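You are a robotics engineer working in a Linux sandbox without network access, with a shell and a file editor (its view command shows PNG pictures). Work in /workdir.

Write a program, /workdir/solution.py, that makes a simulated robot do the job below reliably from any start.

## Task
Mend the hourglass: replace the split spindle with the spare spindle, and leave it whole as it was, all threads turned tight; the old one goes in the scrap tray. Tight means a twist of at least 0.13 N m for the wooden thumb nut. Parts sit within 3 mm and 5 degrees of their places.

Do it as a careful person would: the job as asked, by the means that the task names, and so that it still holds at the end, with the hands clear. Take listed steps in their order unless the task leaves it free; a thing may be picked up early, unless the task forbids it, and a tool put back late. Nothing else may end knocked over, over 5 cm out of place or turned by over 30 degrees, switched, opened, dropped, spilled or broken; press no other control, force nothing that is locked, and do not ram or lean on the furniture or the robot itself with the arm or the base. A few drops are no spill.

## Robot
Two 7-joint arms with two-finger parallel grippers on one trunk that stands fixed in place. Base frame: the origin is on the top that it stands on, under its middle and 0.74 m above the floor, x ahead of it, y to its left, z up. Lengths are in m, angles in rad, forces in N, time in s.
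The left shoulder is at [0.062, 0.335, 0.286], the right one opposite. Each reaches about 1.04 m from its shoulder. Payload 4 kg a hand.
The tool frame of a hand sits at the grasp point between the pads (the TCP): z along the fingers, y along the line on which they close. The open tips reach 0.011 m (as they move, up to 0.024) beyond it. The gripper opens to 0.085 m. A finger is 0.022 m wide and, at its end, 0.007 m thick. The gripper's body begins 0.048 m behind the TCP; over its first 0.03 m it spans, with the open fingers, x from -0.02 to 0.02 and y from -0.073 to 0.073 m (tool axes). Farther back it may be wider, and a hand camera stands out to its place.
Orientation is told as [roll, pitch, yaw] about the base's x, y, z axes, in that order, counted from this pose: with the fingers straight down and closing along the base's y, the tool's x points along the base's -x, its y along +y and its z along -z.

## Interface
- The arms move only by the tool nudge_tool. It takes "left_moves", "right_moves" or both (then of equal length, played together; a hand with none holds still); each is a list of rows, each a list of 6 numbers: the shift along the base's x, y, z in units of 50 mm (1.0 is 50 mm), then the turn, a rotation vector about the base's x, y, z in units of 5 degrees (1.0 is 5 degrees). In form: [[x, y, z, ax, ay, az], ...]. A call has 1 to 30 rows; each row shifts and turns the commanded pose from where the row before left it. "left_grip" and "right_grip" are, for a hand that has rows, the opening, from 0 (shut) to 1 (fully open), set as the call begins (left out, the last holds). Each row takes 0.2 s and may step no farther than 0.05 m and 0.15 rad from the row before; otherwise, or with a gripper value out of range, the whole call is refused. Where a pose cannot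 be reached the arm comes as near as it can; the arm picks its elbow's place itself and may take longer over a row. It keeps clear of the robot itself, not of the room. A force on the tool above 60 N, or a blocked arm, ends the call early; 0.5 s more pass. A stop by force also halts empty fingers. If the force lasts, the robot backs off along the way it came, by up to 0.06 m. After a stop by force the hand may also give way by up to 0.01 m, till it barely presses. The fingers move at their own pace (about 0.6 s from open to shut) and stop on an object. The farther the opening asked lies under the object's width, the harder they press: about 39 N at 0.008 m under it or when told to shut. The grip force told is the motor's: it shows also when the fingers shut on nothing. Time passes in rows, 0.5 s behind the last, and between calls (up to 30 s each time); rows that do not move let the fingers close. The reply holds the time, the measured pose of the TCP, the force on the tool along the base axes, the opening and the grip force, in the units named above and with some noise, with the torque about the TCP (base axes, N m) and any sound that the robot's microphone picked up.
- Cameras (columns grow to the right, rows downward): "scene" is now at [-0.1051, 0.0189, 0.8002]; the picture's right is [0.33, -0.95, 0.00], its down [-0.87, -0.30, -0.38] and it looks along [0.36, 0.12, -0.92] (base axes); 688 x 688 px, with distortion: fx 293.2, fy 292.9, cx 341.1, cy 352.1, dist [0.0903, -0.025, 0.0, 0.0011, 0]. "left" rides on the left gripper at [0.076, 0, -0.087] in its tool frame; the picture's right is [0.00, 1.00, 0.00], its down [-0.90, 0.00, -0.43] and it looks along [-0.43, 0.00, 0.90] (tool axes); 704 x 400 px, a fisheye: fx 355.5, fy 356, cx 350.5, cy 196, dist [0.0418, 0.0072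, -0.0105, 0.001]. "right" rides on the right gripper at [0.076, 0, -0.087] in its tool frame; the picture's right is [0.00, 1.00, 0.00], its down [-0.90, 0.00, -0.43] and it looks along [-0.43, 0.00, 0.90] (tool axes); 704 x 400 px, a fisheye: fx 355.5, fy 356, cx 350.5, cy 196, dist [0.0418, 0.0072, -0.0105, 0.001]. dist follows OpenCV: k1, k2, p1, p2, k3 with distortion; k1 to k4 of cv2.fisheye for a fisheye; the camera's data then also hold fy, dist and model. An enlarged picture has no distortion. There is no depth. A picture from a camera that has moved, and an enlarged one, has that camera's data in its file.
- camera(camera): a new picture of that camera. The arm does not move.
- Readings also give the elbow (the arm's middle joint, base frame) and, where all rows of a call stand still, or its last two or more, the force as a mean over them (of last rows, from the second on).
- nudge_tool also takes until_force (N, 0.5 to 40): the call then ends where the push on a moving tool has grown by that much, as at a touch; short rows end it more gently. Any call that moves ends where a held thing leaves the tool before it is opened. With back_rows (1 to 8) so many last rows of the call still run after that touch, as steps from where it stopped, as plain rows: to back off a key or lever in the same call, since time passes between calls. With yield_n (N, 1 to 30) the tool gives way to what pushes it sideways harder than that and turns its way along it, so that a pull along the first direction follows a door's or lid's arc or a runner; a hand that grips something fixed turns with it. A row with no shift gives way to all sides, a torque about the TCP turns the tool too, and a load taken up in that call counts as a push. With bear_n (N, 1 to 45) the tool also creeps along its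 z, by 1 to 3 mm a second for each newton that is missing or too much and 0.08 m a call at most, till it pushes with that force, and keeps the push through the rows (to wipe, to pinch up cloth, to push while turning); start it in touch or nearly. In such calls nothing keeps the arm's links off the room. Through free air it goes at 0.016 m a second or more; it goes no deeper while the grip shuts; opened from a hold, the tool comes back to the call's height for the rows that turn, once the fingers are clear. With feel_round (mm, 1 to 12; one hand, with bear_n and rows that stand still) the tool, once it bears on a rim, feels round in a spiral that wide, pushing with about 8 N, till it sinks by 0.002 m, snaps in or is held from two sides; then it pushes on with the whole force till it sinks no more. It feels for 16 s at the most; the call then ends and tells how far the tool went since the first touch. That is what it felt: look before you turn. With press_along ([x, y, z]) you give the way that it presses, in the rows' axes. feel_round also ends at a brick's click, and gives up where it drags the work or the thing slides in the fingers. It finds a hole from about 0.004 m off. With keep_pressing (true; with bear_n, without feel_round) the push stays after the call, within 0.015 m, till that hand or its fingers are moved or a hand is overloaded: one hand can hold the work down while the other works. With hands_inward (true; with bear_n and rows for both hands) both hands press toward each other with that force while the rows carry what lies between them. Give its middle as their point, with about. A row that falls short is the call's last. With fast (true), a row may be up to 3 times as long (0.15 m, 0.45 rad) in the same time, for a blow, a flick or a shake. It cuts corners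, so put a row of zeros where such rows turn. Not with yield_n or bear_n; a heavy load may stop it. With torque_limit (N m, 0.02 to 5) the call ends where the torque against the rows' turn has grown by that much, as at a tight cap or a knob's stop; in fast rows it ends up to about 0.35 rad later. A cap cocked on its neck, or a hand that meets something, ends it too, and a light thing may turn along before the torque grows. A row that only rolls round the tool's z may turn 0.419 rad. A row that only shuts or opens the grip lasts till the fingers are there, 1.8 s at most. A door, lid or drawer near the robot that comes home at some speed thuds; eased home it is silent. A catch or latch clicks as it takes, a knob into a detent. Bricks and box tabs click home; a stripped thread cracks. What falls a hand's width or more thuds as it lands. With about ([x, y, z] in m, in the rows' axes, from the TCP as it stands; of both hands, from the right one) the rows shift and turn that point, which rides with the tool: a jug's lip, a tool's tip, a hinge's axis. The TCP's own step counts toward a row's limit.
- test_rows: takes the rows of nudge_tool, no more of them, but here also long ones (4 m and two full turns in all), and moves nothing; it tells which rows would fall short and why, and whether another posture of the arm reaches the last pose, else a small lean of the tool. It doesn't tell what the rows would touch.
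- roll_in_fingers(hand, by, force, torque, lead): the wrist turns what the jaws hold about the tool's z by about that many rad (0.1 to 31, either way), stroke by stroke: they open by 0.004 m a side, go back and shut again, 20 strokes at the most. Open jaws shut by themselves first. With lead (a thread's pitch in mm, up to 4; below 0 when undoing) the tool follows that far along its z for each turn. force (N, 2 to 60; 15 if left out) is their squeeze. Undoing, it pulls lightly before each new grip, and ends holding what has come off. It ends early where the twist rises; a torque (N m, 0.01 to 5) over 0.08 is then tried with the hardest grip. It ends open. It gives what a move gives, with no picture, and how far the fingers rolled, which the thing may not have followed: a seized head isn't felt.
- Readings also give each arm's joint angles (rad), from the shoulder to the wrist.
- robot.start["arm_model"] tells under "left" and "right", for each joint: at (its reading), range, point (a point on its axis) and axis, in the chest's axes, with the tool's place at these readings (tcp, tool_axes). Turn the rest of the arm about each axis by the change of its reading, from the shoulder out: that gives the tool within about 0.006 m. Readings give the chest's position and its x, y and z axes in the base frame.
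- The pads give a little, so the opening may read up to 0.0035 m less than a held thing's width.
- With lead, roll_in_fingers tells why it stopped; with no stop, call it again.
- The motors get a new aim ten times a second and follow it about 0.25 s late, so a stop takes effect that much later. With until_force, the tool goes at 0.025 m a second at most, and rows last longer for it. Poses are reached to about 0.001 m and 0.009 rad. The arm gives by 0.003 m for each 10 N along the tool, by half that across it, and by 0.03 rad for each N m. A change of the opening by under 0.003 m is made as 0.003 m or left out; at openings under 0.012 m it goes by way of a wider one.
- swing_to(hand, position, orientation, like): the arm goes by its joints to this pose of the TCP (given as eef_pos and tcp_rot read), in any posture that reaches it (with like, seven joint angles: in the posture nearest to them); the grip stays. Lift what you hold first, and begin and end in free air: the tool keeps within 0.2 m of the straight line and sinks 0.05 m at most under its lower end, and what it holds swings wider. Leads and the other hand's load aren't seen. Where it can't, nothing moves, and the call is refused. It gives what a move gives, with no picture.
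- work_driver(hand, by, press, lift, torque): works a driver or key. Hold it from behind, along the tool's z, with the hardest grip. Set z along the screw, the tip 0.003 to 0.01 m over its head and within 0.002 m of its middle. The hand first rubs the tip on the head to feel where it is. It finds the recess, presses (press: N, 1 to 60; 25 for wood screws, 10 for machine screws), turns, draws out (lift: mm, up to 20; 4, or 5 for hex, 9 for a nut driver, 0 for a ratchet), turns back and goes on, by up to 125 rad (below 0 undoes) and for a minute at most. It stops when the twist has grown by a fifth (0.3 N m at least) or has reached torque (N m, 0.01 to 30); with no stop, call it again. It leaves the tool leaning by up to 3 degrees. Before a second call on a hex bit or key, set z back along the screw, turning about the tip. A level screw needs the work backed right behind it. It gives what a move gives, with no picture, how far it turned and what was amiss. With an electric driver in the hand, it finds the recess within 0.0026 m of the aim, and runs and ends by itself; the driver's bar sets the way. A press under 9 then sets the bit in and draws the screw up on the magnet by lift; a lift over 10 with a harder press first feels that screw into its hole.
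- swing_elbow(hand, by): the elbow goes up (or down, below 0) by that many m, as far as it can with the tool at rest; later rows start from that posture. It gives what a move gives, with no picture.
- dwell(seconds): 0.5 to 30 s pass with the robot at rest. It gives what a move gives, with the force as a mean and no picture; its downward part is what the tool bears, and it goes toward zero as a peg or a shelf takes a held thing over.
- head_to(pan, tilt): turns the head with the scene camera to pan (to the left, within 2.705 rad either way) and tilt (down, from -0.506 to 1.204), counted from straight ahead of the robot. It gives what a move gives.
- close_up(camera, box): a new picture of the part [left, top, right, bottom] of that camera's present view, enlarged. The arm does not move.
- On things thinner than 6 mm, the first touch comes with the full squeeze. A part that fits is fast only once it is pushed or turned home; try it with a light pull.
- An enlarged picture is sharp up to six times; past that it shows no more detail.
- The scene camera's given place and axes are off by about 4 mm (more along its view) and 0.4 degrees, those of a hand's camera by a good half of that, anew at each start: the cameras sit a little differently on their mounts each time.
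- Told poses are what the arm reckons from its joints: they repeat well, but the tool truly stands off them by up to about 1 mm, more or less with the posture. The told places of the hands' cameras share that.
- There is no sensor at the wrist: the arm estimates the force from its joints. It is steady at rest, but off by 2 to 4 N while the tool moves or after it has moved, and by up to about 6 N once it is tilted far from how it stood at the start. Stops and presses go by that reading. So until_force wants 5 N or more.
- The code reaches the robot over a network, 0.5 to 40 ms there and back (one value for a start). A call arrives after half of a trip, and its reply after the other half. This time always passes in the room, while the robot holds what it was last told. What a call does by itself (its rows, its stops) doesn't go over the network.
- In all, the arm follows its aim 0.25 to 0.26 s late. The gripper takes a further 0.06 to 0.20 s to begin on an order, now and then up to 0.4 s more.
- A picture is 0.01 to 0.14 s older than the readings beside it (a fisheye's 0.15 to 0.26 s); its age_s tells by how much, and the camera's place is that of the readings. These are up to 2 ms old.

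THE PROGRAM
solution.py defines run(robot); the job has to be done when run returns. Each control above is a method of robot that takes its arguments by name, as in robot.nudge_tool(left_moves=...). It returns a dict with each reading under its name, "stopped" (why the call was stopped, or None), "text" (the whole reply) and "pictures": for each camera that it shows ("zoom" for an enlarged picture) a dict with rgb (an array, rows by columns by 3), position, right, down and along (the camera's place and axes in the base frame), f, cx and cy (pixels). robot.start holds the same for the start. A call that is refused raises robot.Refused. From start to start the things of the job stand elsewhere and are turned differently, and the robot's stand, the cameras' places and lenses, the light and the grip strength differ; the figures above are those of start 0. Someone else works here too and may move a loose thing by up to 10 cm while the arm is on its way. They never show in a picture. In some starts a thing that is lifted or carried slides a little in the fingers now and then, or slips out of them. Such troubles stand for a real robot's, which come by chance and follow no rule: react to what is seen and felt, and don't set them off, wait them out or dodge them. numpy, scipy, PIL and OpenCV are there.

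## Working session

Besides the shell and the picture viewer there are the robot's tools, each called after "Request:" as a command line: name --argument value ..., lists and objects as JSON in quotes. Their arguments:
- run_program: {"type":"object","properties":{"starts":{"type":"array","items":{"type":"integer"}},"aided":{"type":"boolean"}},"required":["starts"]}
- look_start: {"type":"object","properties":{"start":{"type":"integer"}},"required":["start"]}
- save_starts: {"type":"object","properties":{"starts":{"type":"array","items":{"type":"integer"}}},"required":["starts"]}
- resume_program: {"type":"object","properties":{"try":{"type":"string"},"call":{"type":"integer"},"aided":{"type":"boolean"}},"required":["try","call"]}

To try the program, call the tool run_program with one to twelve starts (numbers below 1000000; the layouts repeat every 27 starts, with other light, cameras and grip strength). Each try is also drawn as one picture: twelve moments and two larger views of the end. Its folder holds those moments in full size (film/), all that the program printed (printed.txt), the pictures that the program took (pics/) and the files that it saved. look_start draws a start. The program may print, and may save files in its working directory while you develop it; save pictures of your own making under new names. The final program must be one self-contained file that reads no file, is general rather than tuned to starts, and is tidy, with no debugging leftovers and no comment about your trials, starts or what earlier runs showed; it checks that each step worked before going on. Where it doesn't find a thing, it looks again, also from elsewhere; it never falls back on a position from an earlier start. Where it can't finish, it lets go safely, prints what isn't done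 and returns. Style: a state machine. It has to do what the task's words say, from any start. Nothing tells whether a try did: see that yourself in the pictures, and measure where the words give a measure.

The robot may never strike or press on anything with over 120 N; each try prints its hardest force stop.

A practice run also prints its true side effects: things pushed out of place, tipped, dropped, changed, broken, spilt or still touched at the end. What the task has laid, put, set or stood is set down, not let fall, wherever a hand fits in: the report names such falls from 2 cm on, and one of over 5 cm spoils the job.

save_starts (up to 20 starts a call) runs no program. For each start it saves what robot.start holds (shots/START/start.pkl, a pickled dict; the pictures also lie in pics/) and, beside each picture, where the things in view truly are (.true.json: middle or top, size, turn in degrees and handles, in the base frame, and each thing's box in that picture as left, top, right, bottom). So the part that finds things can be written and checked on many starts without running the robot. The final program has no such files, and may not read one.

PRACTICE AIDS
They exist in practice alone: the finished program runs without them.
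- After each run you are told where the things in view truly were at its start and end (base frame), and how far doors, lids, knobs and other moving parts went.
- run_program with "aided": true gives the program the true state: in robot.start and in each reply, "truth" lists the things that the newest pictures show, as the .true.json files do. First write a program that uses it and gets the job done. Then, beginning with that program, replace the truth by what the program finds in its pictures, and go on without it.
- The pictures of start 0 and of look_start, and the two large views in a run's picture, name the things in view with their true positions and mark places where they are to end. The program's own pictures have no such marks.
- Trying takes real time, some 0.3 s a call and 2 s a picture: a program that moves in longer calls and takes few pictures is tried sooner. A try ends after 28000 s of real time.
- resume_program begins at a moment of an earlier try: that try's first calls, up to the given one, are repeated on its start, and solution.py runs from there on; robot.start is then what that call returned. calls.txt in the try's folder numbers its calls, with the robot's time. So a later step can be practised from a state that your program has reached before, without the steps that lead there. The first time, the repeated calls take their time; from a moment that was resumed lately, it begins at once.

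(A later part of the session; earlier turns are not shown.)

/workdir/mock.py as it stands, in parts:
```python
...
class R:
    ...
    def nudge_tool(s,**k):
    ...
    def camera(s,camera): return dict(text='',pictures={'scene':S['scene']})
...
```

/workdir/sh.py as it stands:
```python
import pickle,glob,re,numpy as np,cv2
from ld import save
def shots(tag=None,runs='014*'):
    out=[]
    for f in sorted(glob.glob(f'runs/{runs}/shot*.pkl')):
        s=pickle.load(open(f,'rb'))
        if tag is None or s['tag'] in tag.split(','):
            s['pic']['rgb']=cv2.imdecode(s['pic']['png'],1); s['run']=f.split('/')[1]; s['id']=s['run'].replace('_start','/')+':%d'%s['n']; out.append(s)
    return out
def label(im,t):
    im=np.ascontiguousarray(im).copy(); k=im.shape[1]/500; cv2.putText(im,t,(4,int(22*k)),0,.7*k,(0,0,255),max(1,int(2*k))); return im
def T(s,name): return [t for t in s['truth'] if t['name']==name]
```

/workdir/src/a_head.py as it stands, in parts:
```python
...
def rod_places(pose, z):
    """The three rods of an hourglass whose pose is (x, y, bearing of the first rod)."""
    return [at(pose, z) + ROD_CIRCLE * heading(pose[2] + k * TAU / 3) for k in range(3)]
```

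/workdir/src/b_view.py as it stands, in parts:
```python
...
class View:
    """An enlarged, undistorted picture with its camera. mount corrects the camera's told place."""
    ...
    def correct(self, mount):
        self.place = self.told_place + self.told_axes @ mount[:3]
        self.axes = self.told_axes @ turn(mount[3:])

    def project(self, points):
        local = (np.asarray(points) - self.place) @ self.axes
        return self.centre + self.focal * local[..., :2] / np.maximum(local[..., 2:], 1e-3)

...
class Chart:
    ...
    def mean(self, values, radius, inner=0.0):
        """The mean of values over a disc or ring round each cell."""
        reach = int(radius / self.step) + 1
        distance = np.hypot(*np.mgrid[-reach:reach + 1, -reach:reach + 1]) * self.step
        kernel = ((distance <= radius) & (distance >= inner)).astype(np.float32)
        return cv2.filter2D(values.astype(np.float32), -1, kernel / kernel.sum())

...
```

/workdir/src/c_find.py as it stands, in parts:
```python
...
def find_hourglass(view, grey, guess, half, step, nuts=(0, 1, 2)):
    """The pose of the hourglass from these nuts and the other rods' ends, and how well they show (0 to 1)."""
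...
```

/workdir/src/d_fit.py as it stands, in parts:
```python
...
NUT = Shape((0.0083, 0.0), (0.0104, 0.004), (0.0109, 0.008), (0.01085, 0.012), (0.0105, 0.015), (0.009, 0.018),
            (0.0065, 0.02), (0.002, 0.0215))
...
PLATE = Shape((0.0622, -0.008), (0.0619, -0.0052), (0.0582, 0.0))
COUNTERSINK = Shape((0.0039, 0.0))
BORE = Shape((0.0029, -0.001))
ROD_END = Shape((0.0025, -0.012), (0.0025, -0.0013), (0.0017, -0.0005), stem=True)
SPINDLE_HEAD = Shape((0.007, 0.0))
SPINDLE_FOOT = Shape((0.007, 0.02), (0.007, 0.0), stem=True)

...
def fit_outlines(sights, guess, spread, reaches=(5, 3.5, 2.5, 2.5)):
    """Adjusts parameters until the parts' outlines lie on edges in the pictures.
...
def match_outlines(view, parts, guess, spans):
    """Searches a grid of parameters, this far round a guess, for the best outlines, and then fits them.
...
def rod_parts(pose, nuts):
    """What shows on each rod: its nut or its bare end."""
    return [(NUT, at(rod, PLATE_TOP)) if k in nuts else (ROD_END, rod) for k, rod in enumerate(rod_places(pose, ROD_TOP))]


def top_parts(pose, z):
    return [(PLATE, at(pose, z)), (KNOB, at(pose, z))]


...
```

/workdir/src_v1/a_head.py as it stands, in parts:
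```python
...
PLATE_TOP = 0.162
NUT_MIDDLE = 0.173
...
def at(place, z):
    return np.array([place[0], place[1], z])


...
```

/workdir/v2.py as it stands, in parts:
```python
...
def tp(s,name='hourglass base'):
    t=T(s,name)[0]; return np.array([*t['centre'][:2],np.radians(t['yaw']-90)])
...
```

View /workdir/pics/a.png

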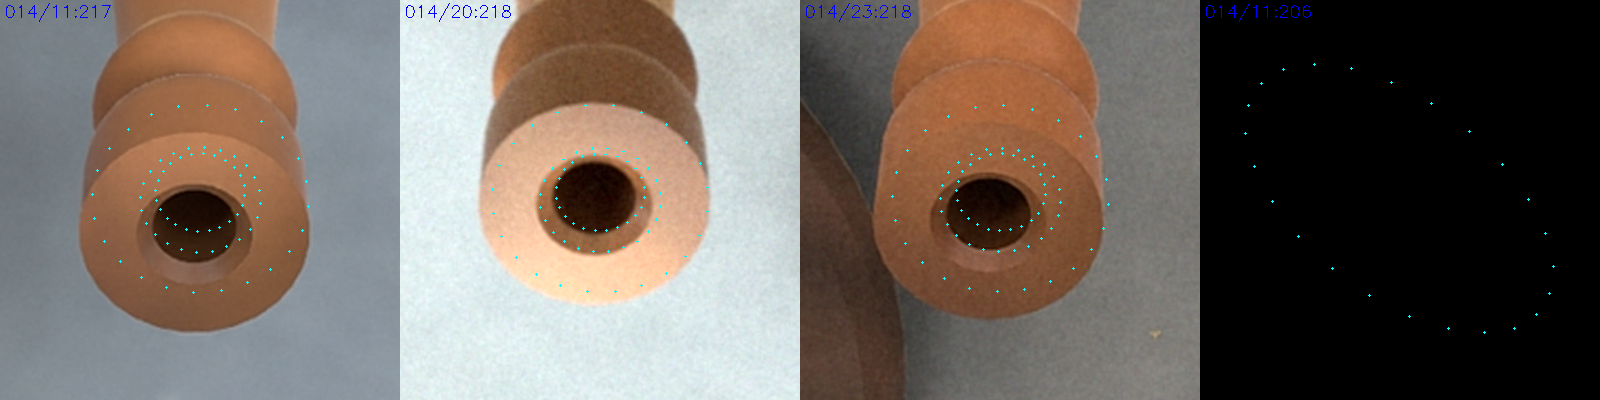

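```bash
cd /workdir; sed -i 's/SPINDLE_HEAD = Shape((0.007, 0.0))/SPINDLE_HEAD = Shape((0.0075, 0.0))/; s/SPINDLE_FOOT = Shape((0.007, 0.02), (0.007, 0.0), stem=True)/SPINDLE_FOOT = Shape((0.0075, 0.02), (0.0075, 0.0), stem=True)/; s/COUNTERSINK = Shape((0.0039, 0.0))/COUNTERSINK = Shape((0.0038, 0.0))/; s/BORE = Shape((0.0029, -0.001))/BORE = Shape((0.0028, -0.001))/' src/d_fit.py
cat >> src/d_fit.py <<'E'


def fit_mount(views, grey, guess):
    """The hourglass's pose and the camera's mount, from views of the nuts from several sides.

    Also returns the share of the outlines that lie on edges.
    """
    def parts(pose):
        return rod_parts(pose, range(3)) + top_parts(pose, PLATE_TOP)

    def mounted(values):
        for view in views:
            view.correct(values[3:])
        return views

    def misses(steps):
        values = start + steps * spread
        nuts = rod_places(values, NUT_MIDDLE)
        return np.r_[np.ravel([view.project(nuts) - mark for view, mark in zip(mounted(values), marks)]) / 2, steps]

    spread = np.array([0.005, 0.005, 0.05, 0.002, 0.002, 0.003, 0.004, 0.004, 0.004])
    start, marks = np.r_[guess, np.zeros(6)], []
    for view in mounted(start):
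        pose, _ = find_hourglass(view, grey, guess, 0.08, 0.001)
        places = [match_outlines(view, lambda place: [(NUT, at(place, PLATE_TOP))], rod[:2], [0.007] * 2)[0]
                  for rod in rod_places(pose, 0)]
        marks.append(view.project([at(place, NUT_MIDDLE) for place in places]))
    values = start + least_squares(misses, np.zeros(9), loss="soft_l1").x * spread
    values, shares = fit_outlines(lambda values: [(view, *part) for view in mounted(values) for part in parts(values)],
                                  values, spread)
    return values[:3], values[3:], shares.mean()
E
cat > v6.py <<'E'
from v2 import *
import collections,pickle
f=lambda x:np.round(np.array(x)*1e3,1).tolist(); M={}
G=collections.defaultdict(list)
for s in shots('calibrate_camera'): G[s['run'],s['cam']].append(s)
for (run,cam),S in G.items():
    views=[View(s['pic']) for s in S]; g=tp(S[0]); grey=S[-1]['grey']
    old=pickle.load(open(sorted(glob.glob(f'runs/{run}/ck*STEADY.pkl'))[0],'rb'))['arms'][cam]['mount']
    pose,m,sh=fit_mount(views,grey,g+[.002,-.002,.02]); M[run,cam]=m
    res=[fit_outlines(lambda u:[(v,a,b+[0,0,u[3]]) for a,b in rod_parts(u,range(3))+top_parts(u,PLATE_TOP)],[*pose,0],[.003,.003,.05,.003])[0]-[*pose,0] for v in views]
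    print(run[9:],cam[0],f((pose-g)*[1,1,.047]),'m',f(m),'old',f(old),'%.2f'%sh,'res',f(abs(np.array(res)*[1,1,.047,1]).max(0)))
pickle.dump(M,open('mounts.pkl','wb'))
E
python3 v6.py
```

```text
0 l [1.4, 0.3, -0.1] m [0.1, 1.4, -3.7, -1.8, 0.6, 0.3] old [0.1, 1.4, -3.7, -1.8, 0.3, 1.1] 0.75 res [0.2, 0.1, 0.0, 0.3]
0 r [-1.1, 0.8, -0.3] m [-1.3, -0.2, -2.2, 1.0, -3.7, -0.2] old [-1.3, -0.2, -2.2, 1.4, -3.8, -0.3] 0.73 res [0.1, 0.1, 0.0, 0.4]
11 l [-2.3, 0.1, 0.5] m [0.9, -0.1, 4.1, 0.0, 1.1, -1.7] old [0.8, -0.1, 4.1, -0.2, 1.2, -1.5] 0.79 res [0.2, 0.1, 0.1, 0.5]
11 r [0.1, -0.2, 0.1] m [-2.3, -1.6, -0.6, 0.7, 2.1, 2.6] old [-2.0, -1.6, -0.6, 0.7, 0.4, 6.3] 0.79 res [0.1, 0.1, 0.0, 0.3]
14 l [-2.1, 0.8, -1.5] m [1.4, 0.1, 3.9, -1.4, -14.3, 23.1] old [-0.6, 0.1, 3.9, -1.2, -2.7, 2.7] 0.83 res [0.1, 0.1, 0.0, 0.4]
14 r [-0.8, -0.7, 0.0] m [-1.2, -0.7, 0.4, -2.0, 3.8, 0.9] old [-1.2, -0.7, 0.4, -2.0, 3.8, 0.6] 0.79 res [0.1, 0.2, 0.1, 0.2]
15 l [-0.4, -1.5, -0.9] m [0.3, 2.4, -5.6, 2.7, 0.5, 14.5] old [0.6, 2.4, -5.6, 2.3, -1.5, 18.6] 0.71 res [0.1, 0.1, 0.1, 0.3]
15 r [0.9, -0.5, -0.3] m [1.1, -2.2, 1.0, -3.1, 1.2, 5.8] old [1.3, -2.2, 1.0, -3.1, 0.3, 7.1] 0.76 res [0.1, 0.1, 0.1, 0.3]
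20 l [1.7, 0.6, 0.3] m [0.1, -0.2, 3.4, -7.3, -2.2, -4.1] old [-0.1, -0.2, 3.3, -7.2, -1.0, -6.9] 0.76 res [0.1, 0.2, 0.0, 0.1]
20 r [0.1, 0.1, 0.1] m [1.8, 0.4, 3.6, 2.4, 2.3, 0.6] old [1.9, 0.4, 3.6, 2.5, 2.1, 0.5] 0.74 res [0.1, 0.1, 0.1, 0.4]
23 l [-1.2, 1.0, -0.9] m [0.7, 1.0, -1.8, 5.2, -2.4, 14.8] old [1.1, 1.0, -1.8, 5.5, -4.4, 18.1] 0.84 res [0.1, 0.1, 0.0, 0.2]
23 r [-0.3, -0.9, -0.1] m [-0.4, -2.5, -0.9, 1.5, -4.7, -1.9] old [-0.5, -2.5, -0.9, 1.2, -4.2, -2.2] 0.74 res [0.1, 0.2, 0.0, 0.4]
26 l [-1.4, -0.9, 0.8] m [-1.9, -2.1, 0.7, -5.2, 9.3, -14.2] old [-0.8, -2.1, 0.7, -5.1, 3.5, -1.1] 0.75 res [0.1, 0.2, 0.1, 0.5]
26 r [0.4, 0.5, -0.1] m [0.1, -0.1, -2.1, 3.5, 0.1, 0.4] old [0.1, -0.2, -2.1, 2.9, 0.1, 0.7] 0.74 res [0.1, 0.1, 0.1, 0.4]
3 l [0.3, 1.7, 0.3] m [-0.0, -2.5, 1.7, -3.1, 4.0, -7.3] old [-0.5, -2.6, 1.8, -3.6, 6.9, -14.8] 0.80 res [0.1, 0.1, 0.0, 0.3]
3 r [-1.1, 0.5, -0.1] m [-2.2, 1.0, 2.2, -3.6, 3.8, 1.7] old [-2.3, 1.0, 2.3, -3.9, 4.3, 1.0] 0.82 res [0.2, 0.1, 0.0, 0.1]
```

```bash
cd /workdir
cat > solution.py <<'E'
import numpy as np
def run(robot):
    r=robot.nudge_tool(left_moves=[[0,1,0,0,0,0]]*3+[[0]*6]*2); o=''
    for roll in (0,1.5,2.1):
        for mm in (.03,.1,.2,.3,.4):
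            q=robot.nudge_tool(left_moves=[[0,0,-mm/50,0,0,roll]]*28+[[0]*6]*2)
            o+='%.1f/%.1f '%((r['left_eef_pos'][2]-q['left_eef_pos'][2])*1e3,28*mm); r=q
            if roll: r=robot.nudge_tool(left_moves=[[0,0,0,0,0,-roll]]*28+[[0]*6]*2)
        o+='| '
    for deg in (.03,.06,.12,.25):
        q=robot.nudge_tool(left_moves=[[0,0,0,0,0,deg/5]]*28+[[0]*6]*2)
        o+='%.1f/%.1f '%(np.degrees(q['left_tcp_rot'][2]-r['left_tcp_rot'][2]),28*deg); r=q
    print(o)
E
```

```text
(no output)
```

Request:
run_program --starts '[0]' --aided true

```text
start 0: the program ran to its end; ended at 191 s after 30 calls; force stops 0; side effects: none; picture: runs/015_start0/film.png
truly, at the start (base frame, m): hourglass base middle [0.222, 0.016, 0.086], turned 58.0 degrees; sand glass middle [0.222, 0.016, 0.087], turned 58.0 degrees; cherry spindle middle [0.224, 0.063, 0.087], turned 58.0 degrees; cherry spindle middle [0.18, -0.006, 0.087], turned 58.0 degrees; spare spindle middle [0.102, -0.14, 0.068], turned 90.0 degrees; hourglass top middle [0.222, 0.016, 0.162], turned 58.0 degrees; wooden thumb nut middle [0.224, 0.063, 0.173], turned 58.0 degrees; wooden thumb nut middle [0.18, -0.006, 0.173], turned 58.0 degrees; wooden thumb nut middle [0.262, -0.009, 0.173], turned 58.0 degrees; split spindle middle [0.262, -0.009, 0.087], turned 58.0 degrees; scrap tray top [0.092, 0.21, 0.004], turned 180.0 degrees
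truly, at the end (base frame, m): hourglass base middle [0.222, 0.016, 0.086], turned 58.0 degrees; sand glass middle [0.222, 0.016, 0.087], turned 58.0 degrees; cherry spindle middle [0.224, 0.063, 0.087], turned 58.0 degrees; cherry spindle middle [0.18, -0.006, 0.087], turned 58.0 degrees; spare spindle middle [0.102, -0.14, 0.068], turned 90.0 degrees; hourglass top middle [0.222, 0.016, 0.162], turned 58.0 degrees; wooden thumb nut middle [0.224, 0.063, 0.173], turned 58.0 degrees; wooden thumb nut middle [0.18, -0.006, 0.173], turned 58.0 degrees; wooden thumb nut middle [0.262, -0.009, 0.173], turned 58.0 degrees; split spindle middle [0.262, -0.009, 0.087], turned 58.0 degrees; scrap tray top [0.092, 0.21, 0.004], turned 180.0 degrees; scrap tray middle [0.092, 0.21, 0.015], turned 180.0 degrees
0.0/0.8 2.0/2.8 6.4/5.6 8.3/8.4 11.0/11.2 | 0.4/0.8 2.6/2.8 5.3/5.6 8.2/8.4 10.8/11.2 | -0.8/0.8 2.4/2.8 5.3/5.6 8.0/8.4 11.5/11.2 | 1.0/0.8 1.5/1.7 3.5/3.4 6.7/7.0
```

```bash
cd /workdir; ls; wc -l src/*.py *.py *.sh
```

```text
build.sh
dbg.py
dev.py
k.py
ld.py
lg.sh
lib0.py
mock.py
mont.py
mounts.pkl
nuts.py
pics
runs
sh.py
shots
solution.py
src
src_v1
start0
stubs.py
survey.py
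t.py
t1.py
t2.py
t3.py
t4.py
t5.py
t6.py
v1.py
v2.py
v3.py
v4.py
v5.py
v6.py
    49 src/a_head.py
   101 src/b_view.py
   123 src/c_find.py
   143 src/d_fit.py
   215 src/e_space.py
   143 src/f_plan.py
   135 src/g_arm.py
   399 src/h_job.py
    19 dbg.py
    81 dev.py
    20 k.py
    15 ld.py
    70 lib0.py
    49 mock.py
    15 mont.py
    15 nuts.py
    12 sh.py
    13 solution.py
    43 stubs.py
     9 survey.py
    33 t.py
    24 t1.py
    52 t2.py
    47 t3.py
    15 t4.py
    35 t5.py
    12 t6.py
    12 v1.py
    26 v2.py
    21 v3.py
    27 v4.py
    15 v5.py
    12 v6.py
     6 build.sh
     3 lg.sh
  2009 total
```

```bash
cd /workdir; cat src/a_head.py src/b_view.py
```

```text
import enum
import itertools

import cv2
import numpy as np
from scipy.optimize import least_squares
from scipy.spatial.transform import Rotation

TAU = 2 * np.pi
UP = np.array([0.0, 0.0, 1.0])
SIDE = {"left": 1, "right": -1}

# The sizes of the things, and heights over the table (m).
ROD_CIRCLE = 0.047
ROD_TOP = 0.171
PLATE_RADIUS = 0.0622
PLATE_TOP = 0.162
PLATE_THICKNESS = 0.015
NUT_MIDDLE = 0.173
SPINDLE_TOP = 0.147
SPARE_TOP = 0.128
TRAY_SIZE = (0.17, 0.10, 0.03)
SPINDLE_LENGTH = 0.12
THREAD_PITCH = 0.0008


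def wrap(angle, period=TAU):
    return (angle + period / 2) % period - period / 2


def heading(angle):
    return np.array([np.cos(angle), np.sin(angle), 0.0])


def bearing(vector):
    return np.arctan2(vector[1], vector[0])


def at(place, z):
    return np.array([place[0], place[1], z])


def turn(vector):
    return Rotation.from_rotvec(vector).as_matrix()


def rod_places(pose, z):
    """The three rods of an hourglass whose pose is (x, y, bearing of the first rod)."""
    return [at(pose, z) + ROD_CIRCLE * heading(pose[2] + k * TAU / 3) for k in range(3)]


# ---------------------------------------------------------------- pictures

class View:
    """An enlarged, undistorted picture with its camera. mount corrects the camera's told place."""

    def __init__(self, picture, mount=np.zeros(6)):
        self.rgb = cv2.GaussianBlur(picture["rgb"].astype(np.float32), (0, 0), 1.0)
        self.told_place = np.array(picture["position"], float)
        self.told_axes = Rotation.from_matrix(
            np.array([picture["right"], picture["down"], picture["along"]], float).T).as_matrix()
        self.focal = picture["f"]
        self.centre = np.array([picture["cx"], picture["cy"]])
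        self.correct(mount)

    def correct(self, mount):
        self.place = self.told_place + self.told_axes @ mount[:3]
        self.axes = self.told_axes @ turn(mount[3:])

    def project(self, points):
        local = (np.asarray(points) - self.place) @ self.axes
        return self.centre + self.focal * local[..., :2] / np.maximum(local[..., 2:], 1e-3)

    def on_level(self, pixels, z):
        """Where the rays through these pixels meet the level z."""
        flat = (np.asarray(pixels, float) - self.centre) / self.focal
        rays = np.concatenate([flat, np.ones_like(flat[..., :1])], -1) @ self.axes.T
        return self.place + rays * (z - self.place[2]) / np.minimum(rays[..., 2:], -1e-3)

    def shows(self, pixels):
        height, width = self.rgb.shape[:2]
        return ((pixels > 1) & (pixels < [width - 2, height - 2])).all(-1)

    def sample(self, pixels, image=None):
        pixels = np.asarray(pixels, np.float32)
        return cv2.remap(self.rgb if image is None else image, pixels[..., 0], pixels[..., 1],
                         cv2.INTER_LINEAR, borderMode=cv2.BORDER_REPLICATE)


class Chart:
    """A square grid in the base frame, onto which a picture is laid at a chosen level."""

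    def __init__(self, middle, half, step):
        self.step = step
        self.origin = np.array(middle[:2]) - half
        ticks = np.arange(int(2 * half / step) + 1) * step
        self.xy = self.origin + np.stack(np.meshgrid(ticks, ticks, indexing="ij"), -1)

    def lay(self, view, z, image=None):
        pixels = view.project(np.dstack([self.xy, np.full(self.xy.shape[:2], z)]))
        return view.sample(pixels, image) * (view.shows(pixels) if np.ndim(image) == 2
                                             else view.shows(pixels)[..., None])

    def mean(self, values, radius, inner=0.0):
        """The mean of values over a disc or ring round each cell."""
        reach = int(radius / self.step) + 1
        distance = np.hypot(*np.mgrid[-reach:reach + 1, -reach:reach + 1]) * self.step
        kernel = ((distance <= radius) & (distance >= inner)).astype(np.float32)
        return cv2.filter2D(values.astype(np.float32), -1, kernel / kernel.sum())

    def shifted(self, values, offset):
        """What lies at this offset from each cell."""
        move = np.float32([[1, 0, -offset[1] / self.step], [0, 1, -offset[0] / self.step]])
        return cv2.warpAffine(values, move, values.shape[::-1])

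    def peak(self, values):
        cell = np.unravel_index(np.argmax(values), values.shape)
        return self.xy[cell], cell


def tints(rgb, grey):
    """Red over green, green over blue and brightness, as logarithms, against the table's colour."""
    level = np.log((rgb + 6) / (grey + 6))
    return level[..., 0] - level[..., 1], level[..., 1] - level[..., 2], level[..., 1]


def ramp(values, low, high):
    return np.clip((values - low) / (high - low), 0, 1).astype(np.float32)


def cherry(rgb, grey):
    """How much each pixel looks like the orange wood of the nuts and the sound spindles."""
    red, yellow, _ = tints(rgb, grey)
    return ramp(red, 0.15, 0.4) * ramp(yellow, 0.15, 0.45)


def brass(rgb, grey):
    red, yellow, _ = tints(rgb, grey)
    return ramp(yellow - red, 0.3, 0.6) * ramp(yellow, 0.4, 0.7)


def table_colour(view, middle=(0.08, 0.0), half=0.22):
    """The commonest colour on the table's level round a place."""
    colours = Chart(middle, half, 0.006).lay(view, 0.0).reshape(-1, 3)
    colours = colours[colours.min(1) > 20]
    levels = np.log(colours)
    features = np.column_stack([levels[:, 0] - levels[:, 1], levels[:, 1] - levels[:, 2], levels[:, 1] / 4])
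    probes = features[::max(1, len(features) // 200)]
    near = np.linalg.norm(features[None] - probes[:, None], axis=2) < 0.05
    return np.median(colours[near[np.argmax(near.sum(1))]], axis=0)
```

```bash
cd /workdir; cat src/c_find.py src/d_fit.py
```

```text
def nut_marks(view, grey, chart, foot):
    """How well each cell looks like the place of a nut that stands at this height."""
    wood = chart.lay(view, foot + 0.013, cherry(view.rgb, grey))
    return chart.mean(wood, 0.0095) - chart.mean(wood, 0.018, 0.013)


def rod_marks(view, grey, chart):
    """How well each cell looks like the place of a bare rod's end."""
    metal = brass(view.rgb, grey)
    shaft = np.mean([chart.lay(view, ROD_TOP - depth, metal) for depth in (0.002, 0.007)], axis=0)
    return chart.mean(shaft, 0.0025) - chart.mean(shaft, 0.009, 0.006) \
        - 0.5 * chart.mean(chart.lay(view, ROD_TOP + 0.01, metal), 0.0025)


def find_hourglass(view, grey, guess, half, step, nuts=(0, 1, 2)):
    """The pose of the hourglass from these nuts and the other rods' ends, and how well they show (0 to 1)."""
    chart = Chart(guess, half, step)
    nut_map, rod_map = nut_marks(view, grey, chart, PLATE_TOP), rod_marks(view, grey, chart)
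    best = (0.0, np.array(guess))
    for angle in guess[2] + np.radians(np.arange(-60, 60, 2.0)):
        three = np.array([chart.shifted(nut_map if k in nuts else rod_map, rod)
                          for k, rod in enumerate(rod_places((0, 0, angle), 0))])
        score = np.sqrt(np.maximum(three.min(0), 0) * np.maximum(three.mean(0), 0))
        place, cell = chart.peak(score)
        if score[cell] > best[0]:
            best = (score[cell], np.array([*place, angle]))
    return best[1], best[0]


def oblong(length, width, angle, step):
    """A turned rectangle as an averaging kernel."""
    reach = int(np.hypot(length, width) / 2 / step) + 1
    x, y = np.mgrid[-reach:reach + 1, -reach:reach + 1] * step
    along, across = x * np.cos(angle) + y * np.sin(angle), y * np.cos(angle) - x * np.sin(angle)
    kernel = ramp(length / 2 - abs(along), -step / 2, step / 2) * ramp(width / 2 - abs(across), -step / 2, step / 2)
    return kernel / kernel.sum()


def find_tray(view, grey, middle, half):
    """The tray's pose (x, y, bearing of its length) and the share of it that shows."""
    red, yellow, _ = tints(view.rgb, grey)
    chart = Chart(middle, half, 0.003)
    paint = chart.lay(view, TRAY_SIZE[2], ramp(red - yellow, 0.25, 0.4))
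    best = (0.0, None)
    for angle in np.radians(np.arange(0, 180, 3)):
        score = cv2.filter2D(paint, -1, oblong(*TRAY_SIZE[:2], angle, chart.step), borderType=cv2.BORDER_CONSTANT)
        _, cell = chart.peak(score)
        if score[cell] > best[0]:
            best = (score[cell], np.array([*chart.xy[score > 0.995 * score[cell]].mean(0), angle]))
    return best[1], best[0]


def find_spare(view, grey, middle, half, step):
    """Where an upright cherry spindle stands in a yellow block, and how well that shows."""
    red, yellow, bright = tints(view.rgb, grey)
    chart = Chart(middle, half, step)
    block = ramp(yellow - red, 0.04, 0.12) * ramp(yellow, 0.18, 0.28) * ramp(bright, -0.6, -0.3)
    wood = ramp(red, 0.15, 0.3) * ramp(yellow, 0.08, 0.2) * ramp(red - yellow, -0.12, -0.04) \
        * ramp(yellow - red, -0.45, -0.3)
    heights = np.linspace(0.03, SPARE_TOP - 0.004, 12)
    shaft = np.mean([chart.lay(view, z, wood) for z in heights], axis=0)
    slim = chart.mean(shaft, 0.004) - chart.mean(shaft, 0.016, 0.011)
    score = np.maximum(slim, 0) * np.sqrt(np.clip(chart.mean(chart.lay(view, 0.02, block), 0.04), 0, 0.3) / 0.3)
    place, cell = chart.peak(score)
    return place, score[cell]


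def find_printed_sheets(view, grey):
    """Outlines, on the table's level, of the printed sheets that stand about."""
    light = view.rgb[..., 1]
    paper = cv2.morphologyEx(light, cv2.MORPH_CLOSE, np.ones((9, 9), np.uint8))
    red, yellow, _ = tints(cv2.dilate(view.rgb, np.ones((9, 9), np.uint8)), grey)
    marks = ((paper > 1.15 * grey[1]) & (light < 0.8 * paper) & (np.hypot(red, yellow) < 0.17)).astype(np.uint8)
    dense = cv2.blur(marks.astype(np.float32), (61, 61)) > 0.025
    count, labels = cv2.connectedComponents(cv2.dilate(dense.astype(np.uint8), np.ones((25, 25), np.uint8)))
    sheets = []
    for label in range(1, count):
        rows, columns = np.nonzero((labels == label) & (marks > 0))
        if len(rows) > 300:
            printed = np.zeros_like(marks)
            cv2.fillConvexPoly(printed, cv2.convexHull(np.column_stack([columns, rows])), 1)
            near = cv2.distanceTransform(1 - printed, cv2.DIST_L2, 3) < 60
            _, patches = cv2.connectedComponents((near & (light > 1.15 * grey[1])).astype(np.uint8))
            same_sheet = np.setdiff1d(patches[printed > 0], [0])
            rows, columns = np.nonzero(np.isin(patches, same_sheet) | (printed > 0))
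            hull = cv2.convexHull(np.column_stack([columns, rows]))[:, 0]
            sheets.append(view.on_level(hull, 0.0)[:, :2])
    return sheets


def find_bare_table(view, grey, chart):
    """For each cell of the chart, how far the bare table reaches round it."""
    red, yellow, bright = tints(cv2.GaussianBlur(view.rgb, (0, 0), 1.2), grey)
    steep = np.hypot(*np.gradient(bright)) > 0.035
    plain = (np.hypot(red, yellow) < 0.07) & (bright > -0.8) & (bright < 0.3) & ~steep
    bare = (chart.lay(view, 0.0, plain.astype(np.float32)) > 0.5).astype(np.uint8)
    count, labels, stats, _ = cv2.connectedComponentsWithStats(1 - bare)
    bare[(stats[:, cv2.CC_STAT_AREA] * chart.step ** 2 < 0.008 ** 2)[labels]] = 1
    count, labels = cv2.connectedComponents(cv2.erode(bare, np.ones((3, 3), np.uint8)), connectivity=4)
    under_robot = labels[np.linalg.norm(chart.xy, axis=2) < 0.13]
    keep = [label for label in range(1, count) if (under_robot == label).sum() * chart.step ** 2 > 0.03 ** 2]
    table = np.pad(np.isin(labels, keep), 1).astype(np.uint8)
    return cv2.distanceTransform(table, cv2.DIST_L2, 5)[1:-1, 1:-1] * chart.step


def find_split(view, grey, pose):
    """Which spindle is the grey one, and by how much the next is warmer in colour."""
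    red, yellow, _ = tints(view.rgb, grey)
    rim = np.array([0.0058 * heading(angle) for angle in np.arange(24) * TAU / 24])
    warmth = [np.median(view.sample(view.project(head + rim)[None], red)) for head in rod_places(pose, SPINDLE_TOP)]
    return int(np.argmin(warmth)), np.diff(np.sort(warmth))[0]


def find_lying_top(view, grey, middle, half):
    """Where a dark brown disc of the top's size lies on the table, and how well that shows."""
    red, _, bright = tints(view.rgb, grey)
    chart = Chart(middle, half, 0.002)
    wood = chart.lay(view, PLATE_THICKNESS, ramp(red, 0.04, 0.12) * ramp(-red, -0.6, -0.45))
    score = chart.mean(wood, PLATE_RADIUS - 0.004) - chart.mean(wood, PLATE_RADIUS + 0.014, PLATE_RADIUS + 0.006)
    place, cell = chart.peak(score)
    return place, score[cell]


# ---------------------------------------------------------------- outlines

class Shape:
    """Points all over a convex turned part, from (radius, height) pairs.

    With stem, the first pair is no end of the part: it only tells which way the part goes on.
    """

    def __init__(self, *profile, stem=False):
        self.points = np.array([at(radius * heading(a), z) for radius, z in profile for a in np.arange(72) * TAU / 72])
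        self.stem = 72 * stem

    def outline(self, view, origin):
        """The points that lie on the part's outline in a view, and the outward normals there."""
        normals = np.array([heading(a)[:2] for a in np.arange(48) * TAU / 48])
        chosen = np.argmax(view.project(origin + self.points) @ normals.T, axis=0)
        return self.points[chosen[chosen >= self.stem]], normals[chosen >= self.stem]


NUT = Shape((0.0083, 0.0), (0.0104, 0.004), (0.0109, 0.008), (0.01085, 0.012), (0.0105, 0.015), (0.009, 0.018),
            (0.0065, 0.02), (0.002, 0.0215))
KNOB = Shape((0.01285, 0.006), (0.0129, 0.009), (0.0133, 0.012), (0.009, 0.014), (0.004, 0.0155))
PLATE = Shape((0.0622, -0.008), (0.0619, -0.0052), (0.0582, 0.0))
COUNTERSINK = Shape((0.0038, 0.0))
BORE = Shape((0.0028, -0.001))
ROD_END = Shape((0.0025, -0.012), (0.0025, -0.0013), (0.0017, -0.0005), stem=True)
SPINDLE_HEAD = Shape((0.0075, 0.0))
SPINDLE_FOOT = Shape((0.0075, 0.02), (0.0075, 0.0), stem=True)


def edge_strength(view, pixels, normals):
    """How plainly a colour edge runs across each normal (0 to 1)."""
    down, right = np.gradient(np.sqrt(cv2.GaussianBlur(view.rgb, (0, 0), 1.5) + 10), axis=(0, 1))
    products = np.dstack([(right * right).sum(2), (right * down).sum(2), (down * down).sum(2)])
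    xx, xy, yy = np.moveaxis(view.sample(pixels, products), -1, 0)
    across = xx * normals[:, 0] ** 2 + 2 * xy * normals[:, 0] * normals[:, 1] + yy * normals[:, 1] ** 2
    return ramp(np.sqrt(abs(across)) - np.sqrt(abs(xx + yy - across)), 0.01, 0.16) * view.shows(pixels)


def edges_near(view, pixels, normals, reach):
    """The strongest colour edge within reach along each normal: its offset and its strength."""
    offsets = np.arange(-reach - 1, reach + 1.01, 0.5)
    sideways = normals[:, ::-1] * [1, -1]
    colours = np.mean([view.sample(pixels[:, None] + shift * sideways[:, None] + offsets[:, None] * normals[:, None])
                       for shift in (-1.5, 0, 1.5)], axis=0)
    slope = np.linalg.norm(np.gradient(np.sqrt(colours + 10), 0.5, axis=1), axis=2)
    best = 2 + np.argmax((slope * (1 - 0.5 * (offsets / (reach + 1)) ** 2))[:, 2:-2], axis=1)
    before, peak, after = (slope[np.arange(len(best)), best + k] for k in (-1, 0, 1))
    between = np.clip(0.5 * (before - after) / np.minimum(before - 2 * peak + after, -1e-6), -1, 1)
    crest = (peak >= before) & (peak >= after) & view.shows(pixels)
    return offsets[best] + 0.5 * between, ramp(peak, 0.04, 0.2) * crest


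def fit_outlines(sights, guess, spread, reaches=(5, 3.5, 2.5, 2.5)):
    """Adjusts parameters until the parts' outlines lie on edges in the pictures.

    sights(parameters) lists (view, shape, its origin); spread tells how far each parameter may be off.
    Returns the parameters and, for each part, the share of its outline that lies on an edge.
    """
    guess, spread = np.array(guess, float), np.array(spread, float)
    steps = np.zeros(len(guess))
    for reach in reaches:
        marks = []
        for view, shape, origin in sights(guess + steps * spread):
            points, normals = shape.outline(view, origin)
            pixels = view.project(origin + points)
            offsets, weights = edges_near(view, pixels, normals, reach)
            marks.append((points, normals, (pixels * normals).sum(1) + offsets, weights))

        def misses(steps):
            return [(view.project(origin + points) * normals).sum(1) - edge
                    for (view, _, origin), (points, normals, edge, _) in zip(sights(guess + steps * spread), marks)]

        weights = np.concatenate([mark[3] for mark in marks])
        steps = least_squares(lambda steps: np.concatenate([np.concatenate(misses(steps)) * weights / 2, steps / 2]),
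                              steps, loss="cauchy", f_scale=0.12 * reach, max_nfev=8).x
    shares = [np.mean((abs(miss) < 2) & (mark[3] > 0.2)) for miss, mark in zip(misses(steps), marks)]
    return guess + steps * spread, np.array(shares)


def match_outlines(view, parts, guess, spans):
    """Searches a grid of parameters, this far round a guess, for the best outlines, and then fits them.

    parts(parameters) lists (shape, its origin).
    """
    guess, spans = np.array(guess, float), np.array(spans, float)
    outlines = [shape.outline(view, origin) for shape, origin in parts(guess)]

    def pixels(values):
        return np.vstack([view.project(origin + points) for (_, origin), (points, _) in zip(parts(values), outlines)])

    slopes = np.array([(pixels(guess + change) - pixels(guess - change)) / 2 for change in np.diag(spans)])
    counts = np.clip(np.linalg.norm(slopes, axis=2).max(1) / 2.5, 1, 14 if len(guess) > 2 else 60).astype(int)
    grid = np.array(list(itertools.product(*[np.linspace(-1, 1, 2 * count + 1) for count in counts])))
    strength = edge_strength(view, pixels(guess) + np.tensordot(grid, slopes, 1), np.vstack([n for _, n in outlines]))
    best = guess + spans * grid[np.argmax(strength.mean(1) * (1 - 0.1 * (grid ** 2).mean(1)))]
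    return fit_outlines(lambda values: [(view, *part) for part in parts(values)], best, spans)


def rod_parts(pose, nuts):
    """What shows on each rod: its nut or its bare end."""
    return [(NUT, at(rod, PLATE_TOP)) if k in nuts else (ROD_END, rod) for k, rod in enumerate(rod_places(pose, ROD_TOP))]


def top_parts(pose, z):
    return [(PLATE, at(pose, z)), (KNOB, at(pose, z))]


def hole_parts(pose, z):
    return [(shape, hole) for hole in rod_places(pose, z) for shape in (COUNTERSINK, BORE)]


def fit_mount(views, grey, guess):
    """The hourglass's pose and the camera's mount, from views of the nuts from several sides.

    Also returns the share of the outlines that lie on edges.
    """
    def parts(pose):
        return rod_parts(pose, range(3)) + top_parts(pose, PLATE_TOP)

    def mounted(values):
        for view in views:
            view.correct(values[3:])
        return views

    def misses(steps):
        values = start + steps * spread
        nuts = rod_places(values, NUT_MIDDLE)
        return np.r_[np.ravel([view.project(nuts) - mark for view, mark in zip(mounted(values), marks)]) / 2, steps]

    spread = np.array([0.005, 0.005, 0.05, 0.002, 0.002, 0.003, 0.004, 0.004, 0.004])
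    start, marks = np.r_[guess, np.zeros(6)], []
    for view in mounted(start):
        pose, _ = find_hourglass(view, grey, guess, 0.08, 0.001)
        places = [match_outlines(view, lambda place: [(NUT, at(place, PLATE_TOP))], rod[:2], [0.007] * 2)[0]
                  for rod in rod_places(pose, 0)]
        marks.append(view.project([at(place, NUT_MIDDLE) for place in places]))
    values = start + least_squares(misses, np.zeros(9), loss="soft_l1").x * spread
    values, shares = fit_outlines(lambda values: [(view, *part) for view in mounted(values) for part in parts(values)],
                                  values, spread)
    return values[:3], values[3:], shares.mean()
```

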